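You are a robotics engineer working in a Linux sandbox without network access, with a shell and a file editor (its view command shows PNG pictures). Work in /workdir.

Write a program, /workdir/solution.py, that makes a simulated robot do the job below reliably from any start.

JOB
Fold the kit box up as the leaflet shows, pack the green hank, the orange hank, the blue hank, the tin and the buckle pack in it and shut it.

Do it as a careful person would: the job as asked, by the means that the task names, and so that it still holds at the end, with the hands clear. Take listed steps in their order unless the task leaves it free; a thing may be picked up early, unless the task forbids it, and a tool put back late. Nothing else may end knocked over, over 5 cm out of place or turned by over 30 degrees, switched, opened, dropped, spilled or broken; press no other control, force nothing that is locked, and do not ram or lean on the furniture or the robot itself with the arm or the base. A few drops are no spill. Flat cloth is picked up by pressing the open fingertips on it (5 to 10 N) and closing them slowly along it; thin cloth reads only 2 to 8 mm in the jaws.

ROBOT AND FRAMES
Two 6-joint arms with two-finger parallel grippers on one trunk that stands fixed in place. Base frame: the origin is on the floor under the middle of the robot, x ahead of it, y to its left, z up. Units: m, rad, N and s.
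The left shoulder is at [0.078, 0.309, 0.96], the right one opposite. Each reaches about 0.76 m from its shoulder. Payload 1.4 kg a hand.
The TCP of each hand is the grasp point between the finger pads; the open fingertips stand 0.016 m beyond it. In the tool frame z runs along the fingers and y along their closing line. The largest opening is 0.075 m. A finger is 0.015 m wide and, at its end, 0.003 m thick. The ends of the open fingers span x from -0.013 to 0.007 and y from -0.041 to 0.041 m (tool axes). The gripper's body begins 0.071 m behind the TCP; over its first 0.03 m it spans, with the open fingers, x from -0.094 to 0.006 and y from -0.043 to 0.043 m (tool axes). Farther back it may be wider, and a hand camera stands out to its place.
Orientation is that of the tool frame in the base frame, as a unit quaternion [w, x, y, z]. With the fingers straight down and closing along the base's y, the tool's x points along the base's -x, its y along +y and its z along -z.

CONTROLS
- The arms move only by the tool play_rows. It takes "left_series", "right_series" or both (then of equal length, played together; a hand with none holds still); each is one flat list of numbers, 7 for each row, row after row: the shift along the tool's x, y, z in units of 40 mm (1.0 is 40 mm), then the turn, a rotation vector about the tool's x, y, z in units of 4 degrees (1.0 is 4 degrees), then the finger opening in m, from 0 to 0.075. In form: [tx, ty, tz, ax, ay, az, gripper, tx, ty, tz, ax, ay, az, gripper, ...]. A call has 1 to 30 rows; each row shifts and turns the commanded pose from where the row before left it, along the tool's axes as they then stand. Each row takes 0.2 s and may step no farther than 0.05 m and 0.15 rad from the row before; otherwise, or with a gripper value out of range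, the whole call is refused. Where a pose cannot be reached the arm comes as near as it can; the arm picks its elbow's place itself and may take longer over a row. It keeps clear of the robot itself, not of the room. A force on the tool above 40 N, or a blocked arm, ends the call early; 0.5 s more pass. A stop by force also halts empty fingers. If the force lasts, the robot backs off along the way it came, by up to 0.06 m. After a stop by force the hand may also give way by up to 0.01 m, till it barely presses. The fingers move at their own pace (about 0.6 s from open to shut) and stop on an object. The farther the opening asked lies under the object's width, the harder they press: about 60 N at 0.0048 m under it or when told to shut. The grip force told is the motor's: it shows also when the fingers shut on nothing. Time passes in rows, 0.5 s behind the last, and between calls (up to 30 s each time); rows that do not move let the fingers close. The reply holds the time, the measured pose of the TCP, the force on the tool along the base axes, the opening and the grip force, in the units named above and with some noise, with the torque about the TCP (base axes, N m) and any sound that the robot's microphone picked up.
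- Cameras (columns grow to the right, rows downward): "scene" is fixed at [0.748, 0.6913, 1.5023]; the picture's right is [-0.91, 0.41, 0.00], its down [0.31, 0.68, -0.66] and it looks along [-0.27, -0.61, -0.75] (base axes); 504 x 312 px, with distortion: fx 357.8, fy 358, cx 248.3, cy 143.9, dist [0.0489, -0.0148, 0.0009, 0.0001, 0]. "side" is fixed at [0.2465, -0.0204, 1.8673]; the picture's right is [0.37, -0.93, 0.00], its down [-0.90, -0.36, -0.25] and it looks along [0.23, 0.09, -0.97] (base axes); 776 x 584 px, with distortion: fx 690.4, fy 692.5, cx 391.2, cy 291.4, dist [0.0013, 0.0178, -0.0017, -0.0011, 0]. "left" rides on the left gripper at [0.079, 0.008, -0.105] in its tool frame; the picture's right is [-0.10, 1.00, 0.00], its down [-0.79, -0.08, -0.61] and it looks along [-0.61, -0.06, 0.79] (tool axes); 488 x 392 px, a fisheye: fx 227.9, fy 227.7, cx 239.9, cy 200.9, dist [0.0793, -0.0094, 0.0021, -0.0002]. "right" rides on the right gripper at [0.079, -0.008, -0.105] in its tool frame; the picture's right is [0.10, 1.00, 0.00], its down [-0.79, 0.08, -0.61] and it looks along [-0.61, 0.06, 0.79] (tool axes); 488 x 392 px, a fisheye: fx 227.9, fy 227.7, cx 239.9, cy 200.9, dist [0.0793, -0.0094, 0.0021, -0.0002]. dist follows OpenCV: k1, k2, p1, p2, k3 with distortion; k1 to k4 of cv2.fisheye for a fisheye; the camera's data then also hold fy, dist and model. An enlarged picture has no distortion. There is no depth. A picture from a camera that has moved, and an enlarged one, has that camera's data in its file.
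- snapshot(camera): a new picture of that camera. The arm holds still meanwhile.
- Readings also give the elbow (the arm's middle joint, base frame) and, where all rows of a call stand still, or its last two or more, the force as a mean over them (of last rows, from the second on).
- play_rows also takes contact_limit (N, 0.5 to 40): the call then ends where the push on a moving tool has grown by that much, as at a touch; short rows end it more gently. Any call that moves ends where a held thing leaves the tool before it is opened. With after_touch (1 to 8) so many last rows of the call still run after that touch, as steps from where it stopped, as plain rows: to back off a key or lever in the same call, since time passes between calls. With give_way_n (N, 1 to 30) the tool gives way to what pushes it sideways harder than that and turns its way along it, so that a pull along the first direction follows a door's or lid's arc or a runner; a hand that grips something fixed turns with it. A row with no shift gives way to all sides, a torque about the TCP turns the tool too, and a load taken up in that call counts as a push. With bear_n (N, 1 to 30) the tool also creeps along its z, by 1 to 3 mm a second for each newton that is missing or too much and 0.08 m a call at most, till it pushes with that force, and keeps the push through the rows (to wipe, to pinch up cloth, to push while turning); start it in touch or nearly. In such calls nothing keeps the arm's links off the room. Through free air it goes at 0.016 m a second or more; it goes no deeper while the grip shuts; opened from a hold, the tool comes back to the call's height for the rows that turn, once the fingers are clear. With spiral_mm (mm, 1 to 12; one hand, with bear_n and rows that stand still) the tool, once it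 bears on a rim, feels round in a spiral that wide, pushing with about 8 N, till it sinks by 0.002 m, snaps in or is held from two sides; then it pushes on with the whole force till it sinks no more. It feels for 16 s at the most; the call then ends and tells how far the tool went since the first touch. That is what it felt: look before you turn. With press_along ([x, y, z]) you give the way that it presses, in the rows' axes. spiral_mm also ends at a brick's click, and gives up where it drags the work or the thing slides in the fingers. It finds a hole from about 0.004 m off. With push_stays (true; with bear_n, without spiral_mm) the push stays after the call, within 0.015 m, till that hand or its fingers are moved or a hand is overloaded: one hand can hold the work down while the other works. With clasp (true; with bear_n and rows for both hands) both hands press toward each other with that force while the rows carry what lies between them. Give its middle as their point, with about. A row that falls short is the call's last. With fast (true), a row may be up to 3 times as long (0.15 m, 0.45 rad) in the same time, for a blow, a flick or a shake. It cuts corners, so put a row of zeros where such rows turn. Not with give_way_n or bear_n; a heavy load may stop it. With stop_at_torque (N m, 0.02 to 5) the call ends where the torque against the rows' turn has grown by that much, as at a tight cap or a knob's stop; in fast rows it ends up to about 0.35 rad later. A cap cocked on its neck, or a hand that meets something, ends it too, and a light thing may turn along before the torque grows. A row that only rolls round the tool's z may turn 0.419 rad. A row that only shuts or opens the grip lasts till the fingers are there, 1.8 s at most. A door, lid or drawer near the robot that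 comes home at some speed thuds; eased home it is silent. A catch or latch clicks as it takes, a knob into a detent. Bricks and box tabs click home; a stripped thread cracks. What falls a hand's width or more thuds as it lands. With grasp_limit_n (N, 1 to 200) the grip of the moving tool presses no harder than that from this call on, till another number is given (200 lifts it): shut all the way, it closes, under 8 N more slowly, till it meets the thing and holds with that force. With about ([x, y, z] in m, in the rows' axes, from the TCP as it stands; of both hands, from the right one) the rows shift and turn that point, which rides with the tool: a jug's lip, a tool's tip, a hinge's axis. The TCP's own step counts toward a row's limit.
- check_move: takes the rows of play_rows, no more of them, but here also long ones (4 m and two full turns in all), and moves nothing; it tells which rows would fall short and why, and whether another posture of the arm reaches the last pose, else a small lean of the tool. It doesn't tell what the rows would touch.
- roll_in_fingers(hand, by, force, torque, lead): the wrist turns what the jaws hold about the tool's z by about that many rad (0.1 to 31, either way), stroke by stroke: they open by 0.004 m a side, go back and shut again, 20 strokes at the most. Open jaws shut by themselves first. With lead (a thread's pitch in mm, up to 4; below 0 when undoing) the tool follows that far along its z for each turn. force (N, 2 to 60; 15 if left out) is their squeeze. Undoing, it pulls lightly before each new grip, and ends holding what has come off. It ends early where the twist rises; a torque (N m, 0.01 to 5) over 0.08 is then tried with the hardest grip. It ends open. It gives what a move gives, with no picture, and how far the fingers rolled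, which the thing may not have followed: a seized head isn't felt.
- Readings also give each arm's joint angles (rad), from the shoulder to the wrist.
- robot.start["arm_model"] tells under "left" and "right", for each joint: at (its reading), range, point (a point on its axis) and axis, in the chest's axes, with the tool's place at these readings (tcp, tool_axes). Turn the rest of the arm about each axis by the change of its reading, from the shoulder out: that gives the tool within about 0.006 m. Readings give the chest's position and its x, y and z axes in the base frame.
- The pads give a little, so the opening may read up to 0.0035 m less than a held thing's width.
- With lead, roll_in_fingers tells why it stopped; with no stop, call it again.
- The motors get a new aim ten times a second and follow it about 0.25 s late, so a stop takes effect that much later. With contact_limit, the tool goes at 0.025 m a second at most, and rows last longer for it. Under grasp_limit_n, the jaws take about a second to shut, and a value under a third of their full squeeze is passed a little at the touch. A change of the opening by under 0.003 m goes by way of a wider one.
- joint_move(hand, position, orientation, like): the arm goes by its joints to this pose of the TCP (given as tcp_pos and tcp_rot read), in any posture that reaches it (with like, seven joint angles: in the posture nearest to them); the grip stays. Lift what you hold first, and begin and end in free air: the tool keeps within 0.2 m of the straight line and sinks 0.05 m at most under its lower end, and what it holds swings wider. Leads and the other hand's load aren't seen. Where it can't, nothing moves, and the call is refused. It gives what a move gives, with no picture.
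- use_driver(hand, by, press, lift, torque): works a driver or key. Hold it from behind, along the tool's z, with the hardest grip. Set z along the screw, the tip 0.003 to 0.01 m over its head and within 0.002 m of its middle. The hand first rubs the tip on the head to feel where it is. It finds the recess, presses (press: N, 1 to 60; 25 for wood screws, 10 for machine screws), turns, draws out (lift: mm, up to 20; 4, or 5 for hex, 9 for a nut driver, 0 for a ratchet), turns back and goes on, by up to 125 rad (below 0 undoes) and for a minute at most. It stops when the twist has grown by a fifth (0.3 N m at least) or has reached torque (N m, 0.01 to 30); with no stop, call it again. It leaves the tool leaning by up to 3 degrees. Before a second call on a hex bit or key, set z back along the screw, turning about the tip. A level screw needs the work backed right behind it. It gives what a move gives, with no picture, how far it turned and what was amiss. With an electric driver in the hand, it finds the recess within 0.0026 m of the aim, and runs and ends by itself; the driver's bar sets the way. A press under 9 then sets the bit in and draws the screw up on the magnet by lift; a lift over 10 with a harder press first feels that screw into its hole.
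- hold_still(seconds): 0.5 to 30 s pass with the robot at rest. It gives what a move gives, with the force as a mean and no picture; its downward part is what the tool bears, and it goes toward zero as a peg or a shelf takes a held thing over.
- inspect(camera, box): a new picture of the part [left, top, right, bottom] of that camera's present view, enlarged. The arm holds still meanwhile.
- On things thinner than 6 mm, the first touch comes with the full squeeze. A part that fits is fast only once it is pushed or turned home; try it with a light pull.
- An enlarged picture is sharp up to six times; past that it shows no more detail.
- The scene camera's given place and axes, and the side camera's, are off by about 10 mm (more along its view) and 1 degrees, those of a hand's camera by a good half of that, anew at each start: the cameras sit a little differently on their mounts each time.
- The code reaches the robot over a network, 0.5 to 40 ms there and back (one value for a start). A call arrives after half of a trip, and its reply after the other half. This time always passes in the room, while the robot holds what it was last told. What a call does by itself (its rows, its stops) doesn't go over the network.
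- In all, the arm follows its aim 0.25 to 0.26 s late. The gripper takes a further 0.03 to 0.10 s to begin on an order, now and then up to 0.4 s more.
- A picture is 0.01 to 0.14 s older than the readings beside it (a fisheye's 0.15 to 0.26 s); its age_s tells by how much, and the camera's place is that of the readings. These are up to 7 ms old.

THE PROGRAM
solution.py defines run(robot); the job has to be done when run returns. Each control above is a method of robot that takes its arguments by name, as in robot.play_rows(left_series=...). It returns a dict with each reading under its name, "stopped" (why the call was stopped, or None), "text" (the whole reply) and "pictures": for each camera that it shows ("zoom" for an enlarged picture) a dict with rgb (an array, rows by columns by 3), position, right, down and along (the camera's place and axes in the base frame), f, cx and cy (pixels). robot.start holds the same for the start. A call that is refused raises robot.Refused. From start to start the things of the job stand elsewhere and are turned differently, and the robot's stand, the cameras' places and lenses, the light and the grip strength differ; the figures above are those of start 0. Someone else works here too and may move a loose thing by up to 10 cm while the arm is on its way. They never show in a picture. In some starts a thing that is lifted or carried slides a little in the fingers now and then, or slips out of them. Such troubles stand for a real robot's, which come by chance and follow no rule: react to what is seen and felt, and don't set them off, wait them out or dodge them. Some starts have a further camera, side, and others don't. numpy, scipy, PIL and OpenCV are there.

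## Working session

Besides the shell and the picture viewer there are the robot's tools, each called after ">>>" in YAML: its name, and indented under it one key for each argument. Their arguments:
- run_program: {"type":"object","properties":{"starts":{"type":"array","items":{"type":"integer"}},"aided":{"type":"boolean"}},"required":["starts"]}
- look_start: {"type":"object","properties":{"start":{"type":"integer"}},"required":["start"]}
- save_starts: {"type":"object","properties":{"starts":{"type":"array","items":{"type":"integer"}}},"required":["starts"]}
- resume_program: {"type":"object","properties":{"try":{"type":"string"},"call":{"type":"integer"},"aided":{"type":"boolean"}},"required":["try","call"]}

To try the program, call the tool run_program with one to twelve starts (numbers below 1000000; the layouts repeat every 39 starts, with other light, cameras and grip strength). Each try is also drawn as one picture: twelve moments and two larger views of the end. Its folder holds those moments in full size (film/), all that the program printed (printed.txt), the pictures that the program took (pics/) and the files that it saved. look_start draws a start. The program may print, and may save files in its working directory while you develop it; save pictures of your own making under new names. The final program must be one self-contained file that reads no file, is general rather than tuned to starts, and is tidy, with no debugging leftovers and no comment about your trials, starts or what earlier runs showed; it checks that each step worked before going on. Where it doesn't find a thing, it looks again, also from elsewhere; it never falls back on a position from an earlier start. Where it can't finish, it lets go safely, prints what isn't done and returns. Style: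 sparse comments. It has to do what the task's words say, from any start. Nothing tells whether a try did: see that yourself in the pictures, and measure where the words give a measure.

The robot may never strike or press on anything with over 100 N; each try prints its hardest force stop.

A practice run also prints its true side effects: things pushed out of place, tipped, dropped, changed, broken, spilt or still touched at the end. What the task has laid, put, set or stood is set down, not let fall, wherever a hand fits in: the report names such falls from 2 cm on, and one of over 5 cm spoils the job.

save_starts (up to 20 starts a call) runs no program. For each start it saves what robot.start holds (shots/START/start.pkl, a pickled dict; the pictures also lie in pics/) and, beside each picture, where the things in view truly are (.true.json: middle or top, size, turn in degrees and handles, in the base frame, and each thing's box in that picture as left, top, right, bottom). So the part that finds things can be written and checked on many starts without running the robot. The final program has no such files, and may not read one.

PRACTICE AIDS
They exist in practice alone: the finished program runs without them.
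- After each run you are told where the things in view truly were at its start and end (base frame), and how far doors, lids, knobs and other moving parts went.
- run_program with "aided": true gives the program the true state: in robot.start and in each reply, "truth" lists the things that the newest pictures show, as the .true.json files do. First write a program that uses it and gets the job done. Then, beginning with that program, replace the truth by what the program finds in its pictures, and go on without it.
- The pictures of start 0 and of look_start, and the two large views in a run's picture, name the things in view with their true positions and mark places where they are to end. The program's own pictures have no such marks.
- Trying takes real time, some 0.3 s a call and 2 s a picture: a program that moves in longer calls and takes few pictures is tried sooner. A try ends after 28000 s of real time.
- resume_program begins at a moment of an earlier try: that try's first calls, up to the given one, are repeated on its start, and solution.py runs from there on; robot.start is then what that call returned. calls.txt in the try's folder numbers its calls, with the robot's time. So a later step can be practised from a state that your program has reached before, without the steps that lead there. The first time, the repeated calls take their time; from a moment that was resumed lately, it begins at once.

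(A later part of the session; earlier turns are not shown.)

```bash
cd /workdir; sed -n 421,804p src/f_fold.py
```

```text
                 (125, 86, 44, 59, 0.2, 1), (150, 86, 42, 36, 0), (178, 88, 42, 0, 0)]
        keys = [key(min(angles[name], 60) - 25, angles[panel.parent], 47, 44, 1), *(key(*row) for row in sweep)]
        keys += [key(140, 89, 38, 29, 0), key(105, 89, 36, 40, 0), key(78, 88, 36, 44, 0)]
        return [raised(keys[0], 0.055), *keys, raised(keys[-1], 0.055)]

    def at_ear(self, name, keys, fussy):
        sign = 1 if "front" in name else -1
        spots = [(0, y) for y in ((165, 110, 60) if sign > 0 else (-110, -60) if self.angle("front wall") < 15 else (-22, 10))]
        plans = [Plan(abs(sideways) / 20 + fussy * (sideways / 20) ** 2 + abs(outward - 8 * fussy) / 40, hand,
                      partial(keys, name, flip, outward, sideways))
                 for hand in HANDS for flip in (1, -1) for outward in (0, 18, 35)
                 for sideways in (0, -10, 10, -20, 20, -28, 28)]
        plan, before = self.assisted(plans, self.blocks(name, PANELS[name].parent), spots, f"the {name}"), self.angle(name)
        self.measure(plan.hand, name, -90, 116)
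        log(name, plan.hand, plan.keys.args[1:])
        if abs(self.angle(name) - before) > 20:
            raise Moved(f"the {name} stands otherwise")
        return plan.hand, plan.keys()

    def ear_left(self, hand, name, expected):
        side = PANELS[name].parent
        self.world.expect(name, expected, 10)
        self.world.unsettle(side, 4)
        self.measure(hand, name, -90, 116)
        self.trace("ear left", hand)

    def twist_ear(self, name):
        hand, keys = self.at_ear(name, self.twist_keys, 0)
        with self.touching(hand):
            self.move(hand, keys[1:5], 0.1, 0.7, rest=2, grasp_limit_n=15)
            self.trace("twist", hand)
            self.move(hand, keys[5:], 0.15, 0.7, rest=2)
        self.ear_left(hand, name, 34)

    def sweep_ear(self, name):
        (hand, keys), pinched = self.at_ear(name, self.sweep_keys, 1.5), False
        with self.touching(hand):
            self.move(hand, keys[1:-4], 0.1, rest=22, grasp_limit_n=15)
            pinched = 0.004 < self.opening(hand) < 0.025
            self.trace("ear", hand)
            self.move(hand, keys[-4:], 0.12, rest=2)
        self.ear_left(hand, name, 97 if pinched else 50)

    def chain(self, x, front, top, inner, reach, depth=0):
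        """A point on the inner wall (mm), with the front wall's three creases at these angles."""
        E, t = fold({"front wall": front, "wall top": top, "inner wall": inner}, *self.world.frame())["inner wall"]
        return E @ mm([x, -141.4 - reach, depth]) + t

    def across(self, point, slope, flip, lean, width, finger=0, force=(0, 0)):
        """A key for a hand that points toward the lid and down by slope; finger 1 is the one nearer to the lid."""
        R, a = self.world.frame()[0], rad(slope)
        closing = R @ [0, np.sin(a), np.cos(a)]
        tool = turn(closing, lean) @ axes(R @ [0, np.cos(a), -np.sin(a)], closing * flip)
        return fingertip(point, tool, width / 1000, R @ [0, *force], closing * finger * width / 2000)

    def lift_keys(self, x, flip, lean, slope):
        """The hand pinches the inner wall and draws the front wall up by it."""
        def key(front, total, width, force=0):
            return self.across(self.chain(x, front, (total - front) / 4, (total - front) * 0.75, 30, 1.5),
                               total, flip, lean, width, 0, force * np.array([np.sin(rad(front)), np.cos(rad(front))]))

        first, last = key(0, slope, 56), key(42, 72, 50)
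        keys = [key(front, slope + (95 - slope) * min(1, front / 50), 0, min(3, front / 10)) for front in range(0, 91, 15)]
        return [backed(first, 0.06), first, *keys, key(60, 85, 0), key(42, 72, 0), last, backed(last, 0.05)]

    def front_plans(self, keys, slopes, places):
        return [Plan(abs(lean) / 30 + j / 3 + i / 2, hand, partial(keys, x * flip, flip, lean, slope))
                for hand in HANDS for flip in (1, -1) for lean in (0, -15, 15, -28, 28) for j, x in enumerate(places)
                for i, slope in enumerate(slopes)]

    def lift_front(self):
        spots = [(x, y) for y in (15, 30) for x in (0, -45, 45)]
        plans = self.front_plans(self.lift_keys, (52, 60), (0, -25, 25))
        plan = self.assisted(plans, self.blocks(*FRONT), spots, "the front wall")
        hand, keys = plan.hand, plan.keys()
        log("lift", hand, plan.keys.args)
        with self.touching(hand):
            self.move(hand, keys[1:3], 0.08, rest=4, grasp_limit_n=40)
            self.trace("pinched", None)
            self.move(hand, keys[3:9], 0.07, rest=5)
            self.trace("lift", None)
            self.move(hand, [*keys[9:-1], *keys[-2:]], 0.1, rest=2)
        for name, angle, spread in zip(FRONT, (42, 5, 22), (12, 3, 12)):
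            self.world.expect(name, angle, spread)
        self.look(hand)
        self.trace("lifted", hand)

    def heel_key(self, x, flip, width, force=0, height=57):
        """The fingers straddle the front wall, and the hand's heel bears on its top."""
        B, R = self.world.frame()[0], self.across(np.zeros(3), 90, flip, 25 * flip, 0).R
        heel = R @ HEEL
        return fingertip(self.at(x + 1000 * heel @ B[:, 0], -78, height), R, width / 1000, -EZ * force, heel)

    def seat_keys(self, x, flip, *_):
        above = self.heel_key(x, flip, 34, height=62)
        return [raised(above, 0.05), above, self.heel_key(x, flip, 0, 28)]

    def roll_keys(self, x, flip, lean, slope, rebend=False, extra=0):
        """One finger rolls the inner wall over the ears while the other keeps the front wall upright.

        With rebend, the front wall leads: that moves the bend from the first crease of its top to the second.
        """
        first, bent = self.angle("front wall"), self.bent()

        def key(front, bend, slope, span, force=(0, 0), gap=0):
            point = self.chain(x, front, bend / 5, bend * 0.8, 33, -2 - gap)
            return self.across(point, slope, flip, lean, span / np.sin(rad(slope)), 1, force)

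        def behind(front, reach, width, force, gap=0):
            E, t = fold({"front wall": front}, *self.world.frame())["front wall"]
            return self.across(E @ mm([x, -81.5 - reach, -gap]) + t, slope, flip, lean, width, -1, (force, 0))

        if rebend:
            keys = [behind(first, 42, 64, 0, 14), behind(62, 42, 64, 2), behind(78, 38, 60, 5), behind(90, 34, 52, 8)]
        else:
            keys = [key(first, bent, slope, 36, gap=18), key(60, min(bent + 20, 85), slope, 44, (2, 0)),
                    key(82, np.clip(bent + 30, 68, 90), slope, 46, (3, -2)), key(87, 88, slope, 46, (3.5, -3.5))]
        keys += [key(90, 94, 60, 37, (5, -7)), key(90, 130, 68, 33, (6, -10 - extra)), key(90, 155, 78, 23, (6, -10))]
        pinch = self.across(self.at(x, -78, 24), 88, flip, lean, 0, 0, (0, -3))
        return [backed(keys[0], 0.04), *keys, pinch, *self.seat_keys(x, flip)]

    def press_tabs(self, hand, x, flip):
        """Presses the pinched wall down till its tabs enter; as the fingers open, the whole push drives them home."""
        heel = partial(self.heel_key, x, flip)
        q = self.solve(hand, heel(0))
        force = min(28, MOST_GAP / norm(self.arms[hand].jacobian(q)[2][:3] @ self.bending(hand, q, heel(0, 1).push)))
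        for grip in (13, 18, 10, 25):
            self.move(hand, [heel(0, 2, 60)], 0.06, 0.3, rest=3, grasp_limit_n=grip)
            self.move(hand, [heel(0, force)], rest=5)
            self.trace("press %.0f" % force, hand)
            self.move(hand, [heel(18, force)], rest=8)
            self.trace("open", hand)
            if self.clicked:
                break
        self.move(hand, [heel(18)])

    def roll_front(self, rebend):
        """Rolls the front wall in, or if it stands already, presses its tabs home."""
        standing = self.angle("front wall") > 80
        spots = [(x, y) for y in (25, 45, 65) for x in (0, -45, 45)]
        plans = self.front_plans(self.seat_keys if standing else partial(self.roll_keys, rebend=rebend), (55, 65), (-55, -42, -66))
        plan = self.assisted(plans, self.blocks(*FRONT, *SIDES, *EARS), spots, "the front wall")
        hand, keys = plan.hand, plan.keys()
        log("roll", hand, plan.keys.args, round(plan.cost, 2))
        pinched = standing
        with self.touching(hand):
            if standing:
                self.move(hand, keys[1:2], 0.08)
            else:
                self.move(hand, keys[1:7], 0.06, rest=1, grasp_limit_n=200)
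                self.trace("roll", hand)
            if not standing and self.opening(hand) < 0.045:
                for extra in (3, 6, 9):
                    if self.pose(hand)[0][2] > keys[6].p[2] + 0.005:
                        self.move(hand, [plan.keys(extra=extra)[6]], rest=2)
                        self.trace("harder", hand)
                self.move(hand, keys[7:9], 0.06, rest=5)
                self.trace("pinch", hand)
                pinched = 0.005 < self.opening(hand) < 0.012 and self.pose(hand)[0][2] < keys[8].p[2] + 0.015
            if pinched:
                self.press_tabs(hand, *plan.keys.args[:2])
            back = keys[1::-1] if standing else keys[-2:-4:-1] if self.clicked else keys[5::-1]
            self.move(hand, [raised(key, 0.004) for key in back], 0.1, rest=2)
        shut = {name: (89, 1.5) for name in (*FRONT, *SIDES, *EARS[:2])}
        sprung = dict(zip(FRONT, ((48, 10), (30 if pinched else 8, 8), (65, 12))))
        self.go({hand: self.overlook(hand, -110, 140)})
        self.decide(hand, [shut] if self.clicked else [shut, sprung] if pinched else [sprung])
        self.trace("rolled", hand)

    def overlook(self, hand, y, height):
        """The key from which a hand's camera looks down on the box at this place along it (mm)."""
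        tilts = [turn(EY, -pitch) for pitch in (0, 8, 16, 24)]
        keys = [Key(self.at(0, y, 0) + E @ mm([12, 0, height]), E @ DOWN, OPEN) for E in tilts]
        return next((key for key in keys if self.rate(hand, [key], self.furniture)[1] > 0.2), keys[-1])

    def decide(self, hand, outcomes):
        """Takes on the outcome, given as creases' angles and spreads, that a new picture bears out best."""
        world, view, results = self.world, self.view(hand), []
        start = world.x, world.P
        for outcome in outcomes:
            world.x, world.P = start[0].copy(), start[1].copy()
            for name, (angle, spread) in outcome.items():
                world.expect(name, angle, spread)
            results.append((world.fit(view) + np.dot(world.overlap(view), (-3, 2)), world.x, world.P))
        log("decide", [round(r[0], 2) for r in results])
        _, world.x, world.P = max(results, key=lambda result: result[0])
        self.look(hand, view)

    def lid_point(self, x, back, lid, y, depth=0, panel="lid", **angles):
        E, t = fold({**self.world.angles(), "back wall": back, "lid": lid, **angles}, *self.world.frame())[panel]
        return E @ mm([x, y, depth]) + t

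    def raise_keys(self, s, flip, lean):
        """The hand pinches a wing and draws the lid up by it, keeping it taut."""
        R, wing = self.world.frame()[0], "left wing" if s < 0 else "right wing"

        def key(back, width, pull=0.0):
            tool = R @ turn(EX, lean + back / 3) @ axes(-EZ, flip * EX)
            return fingertip(self.lid_point(s * 113, back, 0, 228, 1.5, wing), tool, width,
                             R @ turn(EX, back) @ [0, pull, pull / 2])

        first, last = key(self.world.angles()["back wall"], 0.045), key(35, 0.04)
        keys = [key(back, 0.0, pull) for back, pull in ((20, 4), (40, 4), (55, 4), (70, 3), (50, 0), (35, 0))]
        return [backed(first, 0.05), first, first._replace(width=0.0), *keys, last, backed(last, 0.05)]

    def raise_lid(self):
        """Gives the hand that drew the lid up, and whether the tray stayed flat meanwhile."""
        plans = [Plan(abs(lean + 10) / 30, hand, partial(self.raise_keys, s, flip, lean))
                 for hand in HANDS for s in (-1, 1) for flip in (1, -1) for lean in (5, -10, -25)]
        spots = [(0, -22), (-45, -22), (45, -22), (0, 10)]
        plan = self.assisted(plans, self.blocks(*LID), spots, "the lid")
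        hand, keys, flat = plan.hand, plan.keys(), False
        log("raise", hand, plan.keys.args)
        with self.touching(hand):
            self.move(hand, keys[1:3], rest=4, grasp_limit_n=40)
            level = self.tip(other(hand))[2]
            self.move(hand, keys[3:7], 0.12, rest=10)
            flat = self.tip(other(hand))[2] < level + 0.006
            self.trace("up %s" % flat, None)
            self.move(hand, keys[7:], 0.15 if flat else 0.06, rest=2)
        self.world.expect("back wall", 20 if flat else 7, 8)
        self.world.expect("lid", 0, 5)
        self.look(hand)
        return hand, flat

    def astride(self, flip, lean, tilt):
        """A hand whose fingers close along the box, its wrist tilted away from the front."""
        return self.world.frame()[0] @ turn(EX, -tilt) @ turn(EY, lean) @ axes(-EZ, flip * EY)

    def corner_key(self, x, flip, lean, total, press=3.5, forward=0.0):
        """One finger presses on the lid; the other, behind the back wall, keeps the box from sliding."""
        B, R = self.world.frame()[0], self.astride(flip, lean, np.interp(total, (138, 147, 153, 180), (25, 33, 35, 10.5)))
        point = self.lid_point(x, 90, total - 90, np.interp(total, (147, 152, 180), (189, 196, 199)))
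        width = OPEN if total < 150 else 0.066
        half = R[:, 1] * flip * (width + 0.003) / 2
        key = fingertip(point, R, width, B @ turn(EX, total) @ EZ * press, -half)
        return key._replace(push=key.push + fingertip(point, R, width, -B[:, 1] * forward, half).push)

    def push_keys(self, x, flip, lean, tilt):
        """The shut fingers push the lid over from behind; a lid that is bent already, close to its crease."""
        angles, B, R = self.world.angles(), self.world.frame()[0], self.astride(flip, lean, tilt)
        start = angles["back wall"] + angles["lid"]
        reach, shift, end, push = (155, 50, 96 + angles["lid"], 4) if angles["lid"] > 20 else (240, 80, 110, 2.5)

        def key(total, bend=25, gap=0.0, force=push):
            back = min(total - angles["lid"], 90)
            edge, tip = (self.lid_point(x, back, total - back, y, 0, "flap", flap=angles["flap"] + bend) for y in (288, 333))
            beside = abreast(edge + R[:, 2] * min(0.04, edge[2] - TABLE - 0.015), R, [edge, tip], B[:, 1])
            share = np.clip((total - shift) / 30, 0, 1)
            point = beside * (1 - share) + self.lid_point(x, back, total - back, reach) * share + B[:, 1] * gap
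            return fingertip(point, R, 0.0, B @ turn(EX, max(total, 60)) @ EZ * force)

        first = key(start, 0, 0.018, 0)
        keys = [backed(first, 0.09), first, *map(key, np.linspace(start, end, 8))]
        for total, y in ((max(124, end), 208), (max(135, end), 189)):
            keys.append(fingertip(self.lid_point(x, 90, total - 90, y), R, 0.0, B @ turn(EX, total) @ EZ * 3))
        return keys + [self.corner_key(x, flip, lean, *row) for row in ((135, 3), (153, 3.5, 6), (180, 10))]

    def tuck_keys(self, x, R, total=154, flap=58, force=5.5):
        """The shut fingers hold the tray by its front wall; then they fold the flap in and draw it down."""
        B = self.world.frame()[0]

        def on_flap(angle, push=0.0, gap=0):
            point = self.lid_point(x, 90, total - 90, 323, -2 - gap, "flap", flap=angle)
            return fingertip(point, R, 0.0, unit(self.at(x, 81.5, 54.5) - point) * push)

        def at(y, z, push=(0, 0)):
            return fingertip(self.at(x, y, z), R, 0.0, B @ [0, *push])

        keys = [at(-80, 57, (4, -18)), at(-81, 62), at(-140, 105)]
        keys += [on_flap(flap, 0, 15), on_flap(flap), on_flap(80, 3), on_flap(102, force)]
        return keys + [at(-68, 57, (force - 1, -1)), at(-75, 63), at(-95, 70), keys[2]]

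    def lid_plans(self):
        """One hand's way to hold the tray and tuck the flap, and the other's to push the lid over."""
        B, blocks, found = self.world.frame()[0], self.blocks(*LID), []
        tucks = [Plan(abs(lean - 33) / 30 + abs(x) / 100 + abs(way) / 80 + abs(np.sin(rad(yaw))), hand,
                      partial(self.tuck_keys, x, B @ upright(yaw, lean, turn(EZ, way) @ -EY)))
                 for hand in HANDS for x in (0, -30, 30) for lean in (25, 33, 42) for way in (0, -30, 30)
                 for yaw in (0, -30, 30, 150, 180, 210)]
        for tuck, Q in itertools.islice(self.ranked(tucks, blocks), 12):
            hand, x = other(tuck.hand), tuck.keys.args[0]
            pushes = [Plan(abs(tilt - 25) / 30 + abs(lean) / 30 + abs(shift) / 50, hand,
                           partial(self.push_keys, x + shift, flip, lean, tilt))
                      for shift in (0, -25, 25) for flip in (1, -1) for lean in (0, -12, 12, -24, 24) for tilt in (25, 12, 0)]
            for push, _ in itertools.islice(self.ranked(pushes, blocks, Q[:, [0] * 13 + [6, 7]]), 1):
                found.append((tuck, push))
            if len(found) == 2:
                break
        if not found:
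            raise OutOfReach("no way to reach the lid with both hands")
        return min(found, key=lambda plans: sum(plan.cost for plan in plans))

    def hold_ridge(self, plan):
        """Presses on the top of the front wall; where the fingers slip off it, they try a little farther over."""
        hand, (B, t), shift = plan.hand, self.world.frame(), 0.0
        for _ in range(4):
            pressed = plan.keys()[0]
            pressed = pressed._replace(p=pressed.p + B[:, 1] * shift)
            self.move(hand, [raised(pressed, 0.008)], 0.15, rest=1)
            self.settle(hand)
            self.move(hand, [*landing(pressed)[2:], pressed], rest=2)
            self.trace("hold", None)
            _, y, z = B.T @ (self.tip(hand) - t)
            if z > 0.0485:
                return
            shift -= np.sign(y + 0.079) * 0.0035
            self.let_go(hand)
        raise Trouble("the fingers find no hold on the front wall")

    def fingers(self, hand):
        """Both fingertips in the box's frame, the one nearer to its front first."""
        (B, t), closing = self.world.frame(), self.pose(hand)[1][:, 1]
        tips = (self.tip(hand) + np.outer((-0.5, 0.5), closing) * (self.opening(hand) + 0.003) - t) @ B
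        return tips[tips[:, 1].argsort()]

    def lid_angle(self, hand):
        """The lid's slope, as told by the finger that rests on it."""
        _, y, z = self.fingers(hand)[0]
        return deg(np.arctan2(z - 0.0545, y - 0.0815)) % 360

    def tuck_flap(self, tuck, push, force):
        """Folds the flap behind the front wall and presses the lid down; tells whether it went all the way."""
        front, rear, corner = tuck.hand, push.hand, partial(self.corner_key, *push.keys.args[:3])

        def both(keys, speed, before, after):
            ours = self.line(front, keys, speed)
            theirs = self.steps(rear, [corner(*row) for row in np.linspace(before, after, len(ours) + 1)[1:]])
            self.play({front: ours + ours[-1:] * 2, rear: theirs})

        def depth():
            return self.fingers(rear)[1, 1] - self.fingers(front)[:, 1].mean()

        self.move(rear, [corner(153)], 0.04, rest=2)
        self.trace("lower %.0f %s" % (self.lid_angle(rear), self.fingers(rear).round(3)[:, 1:].ravel()), None)
        self.world.expect("back wall", 89, 3)
        self.world.expect("lid", self.lid_angle(rear) - 89, 4)
        self.world.unsettle("flap", 6)
        self.look(front)
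        keys = partial(tuck.keys, np.clip(self.lid_angle(rear), 148, 160), np.clip(self.angle("flap"), 35, 70))
        self.move(front, keys()[3:5], 0.08)
        both(keys(force)[5:7], 0.03, (153, 3.5, 0), (154, 3.5, force))
        while depth() > 0.152 and force < 12:
            self.trace("short %.0f %.1f" % (self.lid_angle(rear), depth() * 1e3), None)
            force += 2
            both(keys(force)[6:7], 0.03, (154, 3.5, force), (154, 3.5, force))
        self.trace("in %.0f %.1f" % (self.lid_angle(rear), depth() * 1e3), None)
        both(keys(force)[7:8], 0.02, (154, 3.5, force), (167, 4.5, force))
        self.trace("down %.0f %.1f" % (self.lid_angle(rear), depth() * 1e3), None)
        if depth() > 0.155 or self.lid_angle(rear) < 163:
            both([keys(3)[6], keys()[3]], 0.04, (167, 3, force), (153, 3, -2))
            return False
        both(keys()[8:9], 0.01, (167, 4.5, force), (175, 8, 0))
        self.trace("tucked %.0f" % self.lid_angle(rear), None)
        self.move(front, keys()[9:])
        self.move(rear, [corner(181, 12)], 0.03, rest=4)
        self.trace("pressed %.1f" % self.lid_angle(rear), None)
        return self.lid_angle(rear) > 180

    def shut_lid(self):
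        tuck, push = self.lid_plans()
        front, rear = self.adopt(tuck).hand, self.adopt(push).hand
        log("lid", front, round(tuck.cost, 2), tuck.keys.args[0], round(push.cost, 2), push.keys.args[0])
        self.go({front: raised(tuck.keys()[0], 0.06), rear: push.keys()[0]})
        self.check(rear)
        self.check(front)
        self.vet(front, tuck.keys())
        self.vet(rear, push.keys())
        with self.touching(rear):
            self.hold_ridge(tuck)
            self.move(rear, push.keys()[1:-3], 0.1)
            self.trace("pushed", None)
            self.move(rear, push.keys()[-3:-2], 0.03, rest=1)
            self.trace("opened %s" % self.fingers(rear).round(3)[:, 1:].ravel(), None)
            self.move(front, tuck.keys()[1:3], 0.15)
            self.move(rear, [self.corner_key(*push.keys.args[:3], 147), self.corner_key(*push.keys.args[:3], 149)], 0.06)
            any(self.tuck_flap(tuck, push, force) for force in (5.5, 7.5, 9.5))
            self.wait(3)
            self.let_go(rear)
        self.go({rear: self.parked(rear), front: tuck.keys()[2]})
        shut = {**{name: (89, 2) for name in LID}, "lid": (88, 6)}
        ajar = [{"back wall": (back, 12), "lid": (lid, 15), "flap": (60, 8)} for back, lid in ((50, 45), (80, 65))]
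        self.decide(front, [shut, *ajar])
        self.trace("done", None)
```

```bash
cd /workdir; sed -n 1,542p src/g_job.py
```

```text
# Views of the table for the left hand, mirrored for the right: place, turn inward, pitch and roll.
SURVEY = [((0.33, 0.32, 0.98), 0, 0, 0), ((0.41, 0.28, 1.0), 10, 38, 0), ((0.38, 0.2, 0.98), 40, 8, 0)]
SECOND_SURVEY = [((0.27, 0.3, 0.93), -20, 0, 0), ((0.44, 0.3, 0.96), -15, 22, 0), ((0.36, 0.16, 1.0), 10, 20, 0)]
CLOSE_VIEWS = [((0.46, 0.17, 0.86), 0, 28, 17), ((0.42, 0.16, 0.84), 75, 6, -17)]
# Where the things go in the box (mm), their length along its y.
SLOTS = {"tin": [(56, -30)], "buckle pack": [(55, 32)]}
LEAST_HELD = 0.012
TIN_LAST = sorted(THINGS, key=lambda name: name == "tin")
HANK_SLOTS = [(-64, 4), (-26, 4), (12, 4)]


def lump(name, place, floor=0.0):
    return turn(EZ, place.yaw), np.r_[place.xy, TABLE + floor + THINGS[name][2] / 2], THINGS[name] / 2


class Job(Folder):
    def __init__(self, robot):
        super().__init__(robot)
        self.leaflet, self.home, self.barred, self.tight = [], None, [], False
        self.things, self.packed, self.stocked = {}, {}, False

    def tour(self, stations, shift=np.zeros(3)):
        """Pictures from both hands at these stations."""
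        views = []
        for place, yaw, pitch, roll in stations:
            goals = {h: Key(np.array(place) * [1, s, 1] + shift,
                            turn(EZ, -s * yaw) @ expm(rad([s * roll, -pitch, 0])) @ DOWN, OPEN)
                     for h, s in zip(HANDS, (1, -1))}
            with suppress(Trouble):
                self.go(goals)
            views += [self.view(h) for h in HANDS]
        return views

    def cameras(self, views):
        return [self.world.camera(view)[0] for view in views]

    def locate_box(self, views, yaws):
        """Finds the box anywhere on the table; tells whether the pictures bear it out."""
        world, results = self.world, []
        places = find_card(self.cameras(views), world.angles(), yaws)
        turned = [place for place in places if abs(wrap(rad(place.yaw - places[0].yaw))) > 2]
        start = world.x, world.P
        for place in places[:1] + turned[:1]:
            world.x, world.P = start[0].copy(), start[1].copy()
            world.put([*place.xy, rad(place.yaw)], 0.02, 4)
            results.append((np.mean([world.fit(view) for view in views]), world.x, world.P))
        matched, *state = max(results, key=lambda result: result[0])
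        world.x, world.P = state if matched > 0.55 else start
        self.seen(views[-1], matched)
        return matched > 0.55

    def survey(self):
        views = []
        for stations in (SURVEY, SECOND_SURVEY):
            new = self.tour(stations)
            for view in new:
                self.world.see_fingertips(view)
            views += new
            if self.locate_box(views, range(0, 360, 4)):
                break
        else:
            raise Trouble("the box was not found")
        cameras = self.cameras(views)
        self.world.table = find_table(cameras, self.world.places())
        foot = find_leaflet(cameras, self.world.table, self.world.places())
        self.leaflet = [board(foot)] if foot.score > 0.25 else []
        (_, right), (_, left) = self.world.table
        self.furniture = self.leaflet + [(np.eye(3), np.array([0.5, y, 0]), np.array([1, 0.5, height])) for y, height in
                                         ((right - 0.5, 2), (left + 0.51, TABLE + 0.15), (left + 0.58, TABLE + 0.3))]
        if not all([self.spot(name, cameras) for name in TIN_LAST]):
            cameras += self.cameras(self.tour(SECOND_SURVEY))
            for name in TIN_LAST:
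                self.spot(name, cameras)
        self.home = self.best_place()
        log("table", self.world.table.ravel(), "leaflet", foot.xy, foot.yaw, "home", self.home, [(n[:4], round(float(p.score), 2), *p.xy.round(3).tolist()) for n, p in self.things.items()])

    def floor(self, xy):
        """The height of the card, if any, that a thing at this place lies on."""
        places = {name: place for name, place in self.world.places().items() if name in ("base", "back wall", "lid")}
        return max(0, 1 - cast(places, np.r_[xy, TABLE + 1], np.r_[xy, TABLE][None])[1][0])

    def spot(self, name, cameras, near=None, floors=(0,)):
        """Looks for a thing near a place or all over the table, and notes where it lies."""
        bounds = self.world.table + [(0, 0.02), (0, -0.02)] if near is None else near[:2] + np.array([[-0.15], [0.15]])
        others = [block for other_name, block in self.loose.items() if other_name != name]
        places = [(find_thing(cameras, name, bounds, self.leaflet, others, floor), floor) for floor in floors]
        place = max((place._replace(score=place.score - 10 * max(0, abs(self.floor(place.xy) - floor) - 0.01))
                     for place, floor in places), key=lambda place: place.score)
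        log("spot", name, round(float(place.score), 2), place.xy, place.yaw)
        expected = near is not None and norm(place.xy - near[:2]) < 0.015
        if place.score < (0.7 if name == "tin" else 0.45) - 0.12 * expected:
            return False
        if name in self.things:
            place = place._replace(yaw=place.yaw + 180 * round((self.things[name].yaw - place.yaw) / 180))
        self.things[name], self.loose[name] = place, lump(name, place, self.floor(place.xy))
        return True

    def best_place(self):
        """Where the box is best worked on: in reach of both arms, on the table and clear of the rest."""
        now = self.world.place()
        straight = np.pi * round(now[2] / np.pi)
        outline = np.vstack([RINGS[name] @ R.T + t for name, (R, t) in fold(self.world.angles()).items()])
        inset, margin = (0.08, 0.012) if self.tight else (0.112, 0.03)

        def gap(blocks, places):
            return gaps(blocks, np.array([outline @ expm(EZ * yaw).T + (x, y, TABLE) for x, y, yaw in places]), 0)

        def awkward(place):
            miss = (place - [0.41, -0.04 * np.cos(straight), straight]) / [0.03, 0.05, rad(10)]
            tried = sum((abs(place - barred) < (0.014, 0.05, rad(8))).all() for barred in self.barred)
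            inward = max(0, self.world.table[0, 0] + inset - place[0]) / 0.002
            return miss @ miss + inward + max(0, place[0] - 0.415) / 0.008 + 5 * tried

        best = np.inf, now
        grid = itertools.product(np.arange(0.33, 0.465, 0.005), np.arange(-0.12, 0.125, 0.02), rad(np.arange(-12, 13, 3)))
        for place in sorted(np.array(list(grid)) + [0, 0, straight], key=awkward):
            if awkward(place) > best[0]:
                break
            cost = awkward(place) + max(0, margin - gap(self.leaflet, [place])[0]) / 0.001
            if cost < best[0]:
                near = gap(self.loose.values(), np.linspace(now, place, 6)[1:])
                cost += max(0, 0.005 - near.min()) / 0.006 + max(0, 0.035 - near[-1]) / 0.025
                best = min(best, (cost, place), key=lambda entry: entry[0])
        return best[1]

    def handles(self):
        """The ways to pinch a standing wall, each with its cost."""
        def side(name, y, flip, lean):
            (R, t), s = self.world.places()[name], np.sign(PANELS[name].pivot[0])
            tool = self.world.frame()[0] @ turn(EX, lean) @ axes(-EZ, flip * EX)
            return fingertip(R @ mm([s * 133, y, 1.5]) + t, tool, 0.04)

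        def inner(x, flip, lean, slope):
            return self.lift_keys(x, flip, lean, slope)[1]._replace(width=np.interp(slope, (52, 64), (0.066, OPEN)))

        found = [(abs(y) / 100 + abs(lean) / 40, partial(side, name, y, flip, lean))
                 for name in SIDES if self.angle(name) > 65
                 for y in (0, -35, 35) for flip in (1, -1) for lean in (0, -20, 20)]
        if self.angle("front wall") < 15 and self.bent() > 21:
            found += [(0.5 + abs(x) / 100 + abs(lean) / 40 + slope / 100, partial(inner, x, flip, lean, slope))
                      for x in (0, -45, 45) for flip in (1, -1) for lean in (0, -15, 15, -28, 28) for slope in (52, 64)]
        return found

    def slide_keys(self, handle, goal):
        (R, t), grip, keys = self.world.frame(), handle(), []
        for place in np.linspace(self.world.place(), goal, 4):
            B, b = self.world.frame(place)
            keys.append(Key(B @ R.T @ (grip.p - t) + b, B @ R.T @ grip.R, 0.0))
        last = keys[-1]._replace(width=grip.width)
        return [backed(grip, 0.055), grip, *keys, last, backed(last, 0.055)]

    def slide(self):
        """Pinches a standing wall and slides the box by it to its working place."""
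        now = self.world.place()
        plans = [Plan(cost + 4 * (1 - share), hand, partial(self.slide_keys, handle, now + share * (self.home - now)))
                 for cost, handle in self.handles() for hand in HANDS for share in (1, 0.5)]
        plan = self.choose(plans, self.obstacles(), "a wall to move the box by")
        hand = plan.hand
        log("slide", hand, plan.cost, plan.keys.args[0].args, plan.keys.args[1])
        self.go({hand: plan.keys()[0], other(hand): self.parked(other(hand))})
        self.check(hand)
        keys, t = plan.keys(), self.world.frame()[1]
        with self.touching(hand):
            self.move(hand, keys[1:3], 0.08, rest=4, grasp_limit_n=40)
            if self.opening(hand) > 0.001:
                p, A = self.pose(hand)
                self.move(hand, keys[3:6], 0.08, 0.3, rest=1)
                self.settle(hand, 0.004)
                self.trace("slid", hand)
                q, B = self.pose(hand)
                spin = logm(B @ A.T)[2]
                self.world.put([*(q + expm(EZ * spin) @ (t - p))[:2], self.world.place()[2] + spin], 0.008, 3)
                self.move(hand, [keys[6], *keys[6:]], 0.1, rest=2)
            else:
                self.shunned += self.chosen
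                self.move(hand, [keys[1], keys[1], keys[0]], 0.1, rest=2)
        for name in (*FRONT[1:], *SIDES):
            self.world.unsettle(name, 4 if self.angle(name) > 3 else 0)
        self.look(hand)
        self.trace("placed", hand)

    def off_place(self):
        """How far the box is from its working place; 1 is near enough."""
        return (abs(self.world.place() - self.home) / (0.009, 0.025, rad(4))).max()

    def centre(self, slack):
        if self.off_place() > slack * (1 + 2 * (self.angle("lid") > 20)) and self.handles():
            self.lift_hands()
            for _ in range(3):
                self.slide()
                if self.off_place() <= 1:
                    break

    def lift_hands(self):
        for hand in HANDS:
            if self.push[hand].any():
                self.let_go(hand)

    def leave(self):
        self.free_hands()
        with suppress(Trouble):
            self.go({hand: self.parked(hand) for hand in HANDS})

    def recover(self):
        """Frees both hands and finds the box anew."""
        self.free_hands()
        self.laden.clear()
        for name, angle in self.world.angles().items():
            self.world.unsettle(name, 8 if angle > 5 else 2)
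        yaws = deg(self.world.place()[2]) + np.arange(-60, 61, 4)
        if not any(self.locate_box(self.tour(stations), yaws) for stations in (SURVEY[::2], SECOND_SURVEY)):
            raise Lost("the box was not found again")

    def move_home(self):
        """Chooses another working place."""
        if self.off_place() <= 1:
            self.tight = not self.tight
            self.barred.append(self.world.place())
        self.home = self.best_place()

    def achieve(self, what, done, act, tries, slack=2.5):
        """Repeats a step until the box shows that it is done."""
        self.shunned, self.barred, self.chosen, bars = [], [], [], 0
        while tries > 0 and not done():
            before, last, self.chosen = self.world.x[BOX + 3:].copy(), self.chosen, []
            tries -= 1
            try:
                self.centre(slack)
                act()
            except Moved:
                self.shunned += last * bool((self.world.x[BOX + 3:] - before).min() < -rad(15))
                continue
            except Barred as why:
                log("TROUBLE", what, why)
                self.shunned += self.chosen * 2
                tries, bars = tries + 0.7, bars + 1
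                if bars % 5 == 0:
                    self.move_home()
                    slack = 1
            except OutOfReach as why:
                log("TROUBLE", what, why)
                self.move_home()
                slack = 1
            except Trouble as why:
                log("TROUBLE", what, why)
                self.recover()
            if (self.world.x[BOX + 3:] - before).max() < rad(8):
                self.shunned += self.chosen
        if not done():
            raise Trouble(f"could not {what}")

    def calibrate(self):
        x, y, yaw = self.world.place()
        for view in self.tour(CLOSE_VIEWS, np.array([min(0, x - 0.41), y + 0.07 * np.cos(yaw), 0])):
            self.world.see_fingertips(view)
            self.world.fit(view)

    def raise_wall(self, name, enough, goal):
        """Lifts a flat wall until it can be pushed, and folds it so far over that it springs back to its place."""
        folds = []

        def act():
            if self.angle(name) < 20:
                return self.lift_edge(name)
            last = folds[-1] + np.clip((enough + 3 - self.angle(name)) / 0.6, 3, 14) if folds else goal
            felt = self.overfold(name, min(last, goal + 4 if name in SIDES else 176), 25, name in SIDES)
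            folds.append(max(felt, goal - 4) if name in SIDES else last)

        self.achieve(f"raise the {name}", lambda: self.angle(name) > enough - 2 * max(0, len(folds) - 1), act, 18, 1.7)
        self.trace("KEEP " + name, None)

    def fold_ear(self, name):
        self.achieve(f"fold the {name} in", lambda: self.angle(name) > 86,
                     lambda: (self.twist_ear if self.angle(name) < 18 else self.sweep_ear)(name), 8)
        self.trace("KEEP " + name, None)

    def bend_inner_wall(self):
        strokes = []

        def act():
            if len(strokes) > 3:
                self.centre(2.5)
            strokes.append("inner wall" if self.bent() > 6 else "wall top")
            self.lift_edge(strokes[-1])

        self.calibrate()
        self.achieve("bend the inner wall", lambda: self.bent() > 33 - len(strokes), act, 12, np.inf)
        self.trace("KEEP bent", None)

    def raise_sides(self):
        for name in SIDES[::-1 if np.cos(self.home[2]) > 0 else 1]:
            self.raise_wall(name, 85, 151)

    def fold_ears(self):
        for name in EARS:
            self.fold_ear(name)
        self.world.fix(EARS[2:], 96)

    def close_front(self):
        nudged, rebend = set(), itertools.cycle((False, True))

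        def act():
            # An ear of a side that leans out stands in the way of the inner wall.
            leaning = [name for name in SIDES if self.angle(name) < 85 and name not in nudged]
            if leaning:
                self.overfold(leaning[0], 100, 3)
                nudged.add(leaning[0])
            elif self.angle("front wall") < 24:
                self.lift_front()
                self.trace("KEEP lifted", None)
            else:
                self.roll_front(next(rebend) and self.bent() > 70)
                nudged.clear()

        self.clicked = False
        self.achieve("close the front wall", lambda: self.clicked and self.angle("front wall") > 80, act, 12)
        self.world.fix((*FRONT, *SIDES, *EARS[:2]), 89.5)
        self.trace("KEEP tray", None)

    def fold_lid(self):
        jams = []

        def risen():
            return self.angle("back wall") + self.angle("lid") > 13 and (len(jams) > 2 or not any(jams[-1:]))

        def act():
            # An ear that has come out again jams the back wall.
            ear = min(EARS[2:], key=self.angle)
            if self.angle(ear) < 82:
                return self.sweep_ear(ear)
            hand, flat = self.raise_lid()
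            jams.append(not flat)
            if not risen():
                self.go({hand: self.overlook(hand, 80, 140), other(hand): self.parked(other(hand))})
                for ear in EARS[2:]:
                    self.world.fixed.discard(ear)
                    self.measure(hand, ear, 30, 116)

        for name in WINGS:
            self.raise_wall(name, 89, 168)
        self.raise_wall("flap", 47, 94)
        self.achieve("raise the lid", risen, act, 9, 1.7)
        self.world.fix(EARS[2:], 96)
        self.trace("KEEP raised", None)

    def grip_key(self, name, point, yaw, flip, pitch, shift, skew=0, roll=0):
        """The open fingers down to the floor on both sides of a thing that lies at this point."""
        R = turn(EZ, yaw + skew) @ turn(EX, roll) @ turn(EY, pitch) @ axes(-EZ, flip * EY)
        width = min(OPEN, THINGS[name][1] + 0.026 + abs(skew) / 3000)
        return fingertip(point + turn(EZ, yaw) @ [shift, 0, 0.002 + width / 2 * abs(np.sin(rad(roll)))], R, width)

    def pick_keys(self, name, spin, *style):
        place = self.things[name]
        grip = self.grip_key(name, np.r_[place.xy, TABLE + self.floor(place.xy)], place.yaw + spin, *style)
        return [raised(backed(grip, 0.06), 0.06), grip, backed(grip, 0.06), raised(backed(grip, 0.02), 0.04)]

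    def put_keys(self, name, slot, spin, *style):
        grip = self.grip_key(name, self.at(*slot, 2), deg(self.world.place()[2]) + spin, *style)
        grip = grip._replace(width=THINGS[name][1] + 0.011)
        return [raised(grip, 0.09), grip]

    def pick_plans(self, name):
        tin, hank = name == "tin", "hank" in name
        for style in itertools.product(range(0, 180, 30) if tin else (0,), (1, -1), (0, -15, 15, -28, 28, -38, 38, -45, 45),
                                       (0, -0.018, 0.018) if hank else (0,), (0,) if tin else (0, -15, 15, -30, 30),
                                       (0, -8, 8, -15, 15)):
            pitch, shift, skew, roll = style[2:]
            cost = abs(pitch) / 30 + abs(shift) / 0.02 + (skew / 20) ** 2 + (roll / 11) ** 2
            yield from (Plan(cost, hand, partial(self.pick_keys, name, *style)) for hand in HANDS)

    def best_put(self, name, hand, flip, pitch, shift):
        """The best way to set down a thing that is held so; the hand may stand a little straighter than it did."""
        hank, taken = "hank" in name, [slot for other_name, slot in self.packed.items() if other_name != name]
        puts = [Plan(i / 10 + abs(np.cos(rad(spin))) / 2 + abs(turned) / 12 + eased / (8 if hank else 16), hand,
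                     partial(self.put_keys, name, slot, spin + turned, flip, pitch - np.sign(pitch) * eased, shift))
                for i, slot in enumerate(SLOTS.get(name, HANK_SLOTS)) if slot not in taken
                for spin in range(90, 450, 180 if hank else 90)
                for turned in ((0, -8, 8) if hank else (0, -20, 20)) for eased in (0, 12, 24)[:3 - hank] if eased <= abs(pitch)]
        return next(self.ranked(puts, self.blocks("base", *SIDES, *EARS)), (None,))[0]

    def pack_plans(self, name):
        """The best way to pick a thing up that lets the same hand set it down in a free slot."""
        places, best, best_put = self.world.places(), (np.inf, None, None), cache(partial(self.best_put, name))
        others = [block for other_name, block in self.loose.items() if other_name != name]
        walls = others + slabs({n: place for n, place in places.items() if n not in ("base", "back wall", "lid")})
        for pick, _ in self.ranked(self.pick_plans(name), [TABLE_TOP, *others, *slabs(places)]):
            if pick.cost > best[0]:
                break
            grip, put = pick.keys()[1], best_put(pick.hand, *pick.keys.args[2:5])
            fingers = hand_spheres(grip.width)[-FINGERS:]
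            crowding = max(0, 0.006 - gaps(walls, (grip.p + fingers[:, :3] @ grip.R.T)[None], fingers[:, 3])[0])
            if put:
                best = min(best, (pick.cost + put.cost + crowding / 0.004, pick, put), key=lambda entry: entry[0])
        if best[1] is None:
            del self.things[name]
            raise OutOfReach(f"no way to reach the {name}")
        put = self.adopt(best[2])
        self.chosen.pop()
        return self.adopt(best[1]), put

    def search(self, name):
        views = []
        for stations in (SURVEY, SECOND_SURVEY):
            views += self.tour(stations)
            self.look(views[-1]["hand"], views[-1])
            if self.spot(name, self.cameras(views), None, (0, 0.025, 0.05)):
                return
        self.forget(name)
        raise Trouble(f"the {name} was not found")

    def forget(self, name):
        self.things.pop(name, None)
        self.loose.pop(name, None)

    def in_tray(self, name):
        """Whether a thing lies within the tray's walls."""
        (R, t), (B, middle, half) = self.world.frame(), self.loose[name]
        reach = half[:2] if name == "tin" else abs((R.T @ B)[:2, :2]) @ half[:2]
        log("in tray", name, (R.T @ (middle - t) * 1000).round(), reach * 1000)
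        return (abs((R.T @ (middle - t))[:2] - mm([0, 2])) + reach < mm([106, 82])).all()

    def set_down(self, hand, key):
        held = key._replace(width=0.0)
        self.move(hand, [raised(held, 0.04)], 0.1, rest=1)
        self.settle(hand, 0.003)
        self.move(hand, landing(held, 3), 0.08, rest=2)
        self.trace("down", hand)
        self.move(hand, [key, key, key, raised(key, 0.03), raised(key, 0.11)], 0.1, rest=2)
        self.laden.discard(hand)

    def pick_up(self, name, pick):
        """Looks at a thing from above, grips and lifts it; gives the key of the grip."""
        hand, before = pick.hand, self.things[name]
        goals = {hand: pick.keys()[0], other(hand): self.parked(other(hand))}
        self.go(goals)
        if not self.spot(name, self.cameras([self.view(hand)]), before.xy, {0, round(self.floor(before.xy), 2)}):
            self.search(name)
            self.go(goals)
        if norm(self.things[name].xy - before.xy) > 0.02 or abs(self.things[name].yaw - before.yaw) > 20:
            raise Moved(f"the {name} has moved")
        _, grip, above, lifted = pick.keys()
        self.move(hand, [above, backed(grip, 0.028)], rest=1)
        self.settle(hand, 0.003)
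        self.move(hand, landing(grip, 1.5), 0.08, rest=1)
        self.move(hand, [grip._replace(width=0.0)], rest=6, grasp_limit_n=22)
        for _ in range(5):
            if self.reply[hand + "_grip_force"] < 13:
                self.wait(0.5)
        self.trace("grip", hand)
        if not LEAST_HELD < self.opening(hand) < THINGS[name][1] + 0.01:
            self.move(hand, [grip, grip, grip, above], rest=2)
            raise Moved(f"the {name} was missed")
        self.forget(name)
        self.laden.add(hand)
        self.move(hand, [lifted._replace(width=0.0)], 0.1)
        self.still_held(hand, name)
        return grip

    def still_held(self, hand, name):
        if self.opening(hand) < LEAST_HELD:
            self.laden.discard(hand)
            raise Moved(f"the {name} has slipped out")

    def fetch(self, name):
        """Takes a thing to a free slot, or back to where it lay if that fails."""
        if name not in self.things:
            self.search(name)
        pick, put = self.pack_plans(name)
        hand = pick.hand
        log("pack", name, hand, round(pick.cost, 2), pick.keys.args[1:], round(put.cost, 2), put.keys.args[1:])
        grip = self.pick_up(name, pick)
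        try:
            self.go({hand: put.keys()[0]._replace(width=0.0)}, 1)
            self.check(hand)
        except Trouble:
            if self.opening(hand) > LEAST_HELD:
                self.go({hand: raised(grip, 0.06)._replace(width=0.0)}, 1)
                self.set_down(hand, grip)
            raise
        self.trace("carried", hand)
        self.still_held(hand, name)
        self.set_down(hand, put.keys()[1])
        self.world.loosen(0.004, 1.5)
        self.packed[name] = put.keys.args[1]
        self.trace("KEEP " + name, None)

    def take_stock(self):
        """Looks into the tray; a thing that does not show there is sought on the table before it counts as covered."""
        views, missing = [], set(THINGS)
        for hand in sorted(HANDS, key=lambda hand: norm(self.pose(hand)[0] - self.at(0, 0, 0))):
            self.go({hand: self.overlook(hand, 0, 160), other(hand): self.parked(other(hand))})
            views.append(self.look(hand))
            missing -= {name for name in TIN_LAST if self.spot(name, self.cameras(views), self.at(0, 0, 0), (CARD,))
                        and self.in_tray(name)}
            if not missing:
                break
        for name in missing:
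            with suppress(Trouble):
                self.search(name)
        for name in THINGS:
            if name in missing and name in self.loose and not self.in_tray(name):
                del self.packed[name]
            else:
                self.forget(name)
        self.stocked = len(self.packed) == len(THINGS)

    def pack(self):
        tries = dict.fromkeys(THINGS, -1)

        def act():
            missing = [name for name in THINGS if name not in self.packed]
            if not missing:
                return self.take_stock()
            name = min(missing, key=lambda name: (tries[name] + 1) // 2)
            tries[name] += 1
            self.fetch(name)

        self.lift_hands()
        self.achieve("pack the things", lambda: self.stocked, act, 24, 3)
        self.trace("KEEP packed", None)

    def shut(self):
        self.achieve("shut the lid", lambda: self.angle("back wall") + self.angle("lid") > 171, self.shut_lid, 5, 1.7)


def run(robot):
    job = Job(robot)
    steps = [("find the box", job.survey), ("bend the inner wall", job.bend_inner_wall),
             ("raise the sides", job.raise_sides), ("fold the ears in", job.fold_ears),
             ("close the front wall", job.close_front), ("fold the wings and the flap", job.fold_lid),
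             ("pack the things", job.pack), ("shut the lid", job.shut)]
    for i, (_, step) in enumerate(steps):
        try:
            step()
        except Trouble as why:
            print(f"Not done: {', '.join(what for what, _ in steps[i:])} ({why}).")
            break
    else:
        print("The box is folded, packed and shut.")
    job.leave()
```

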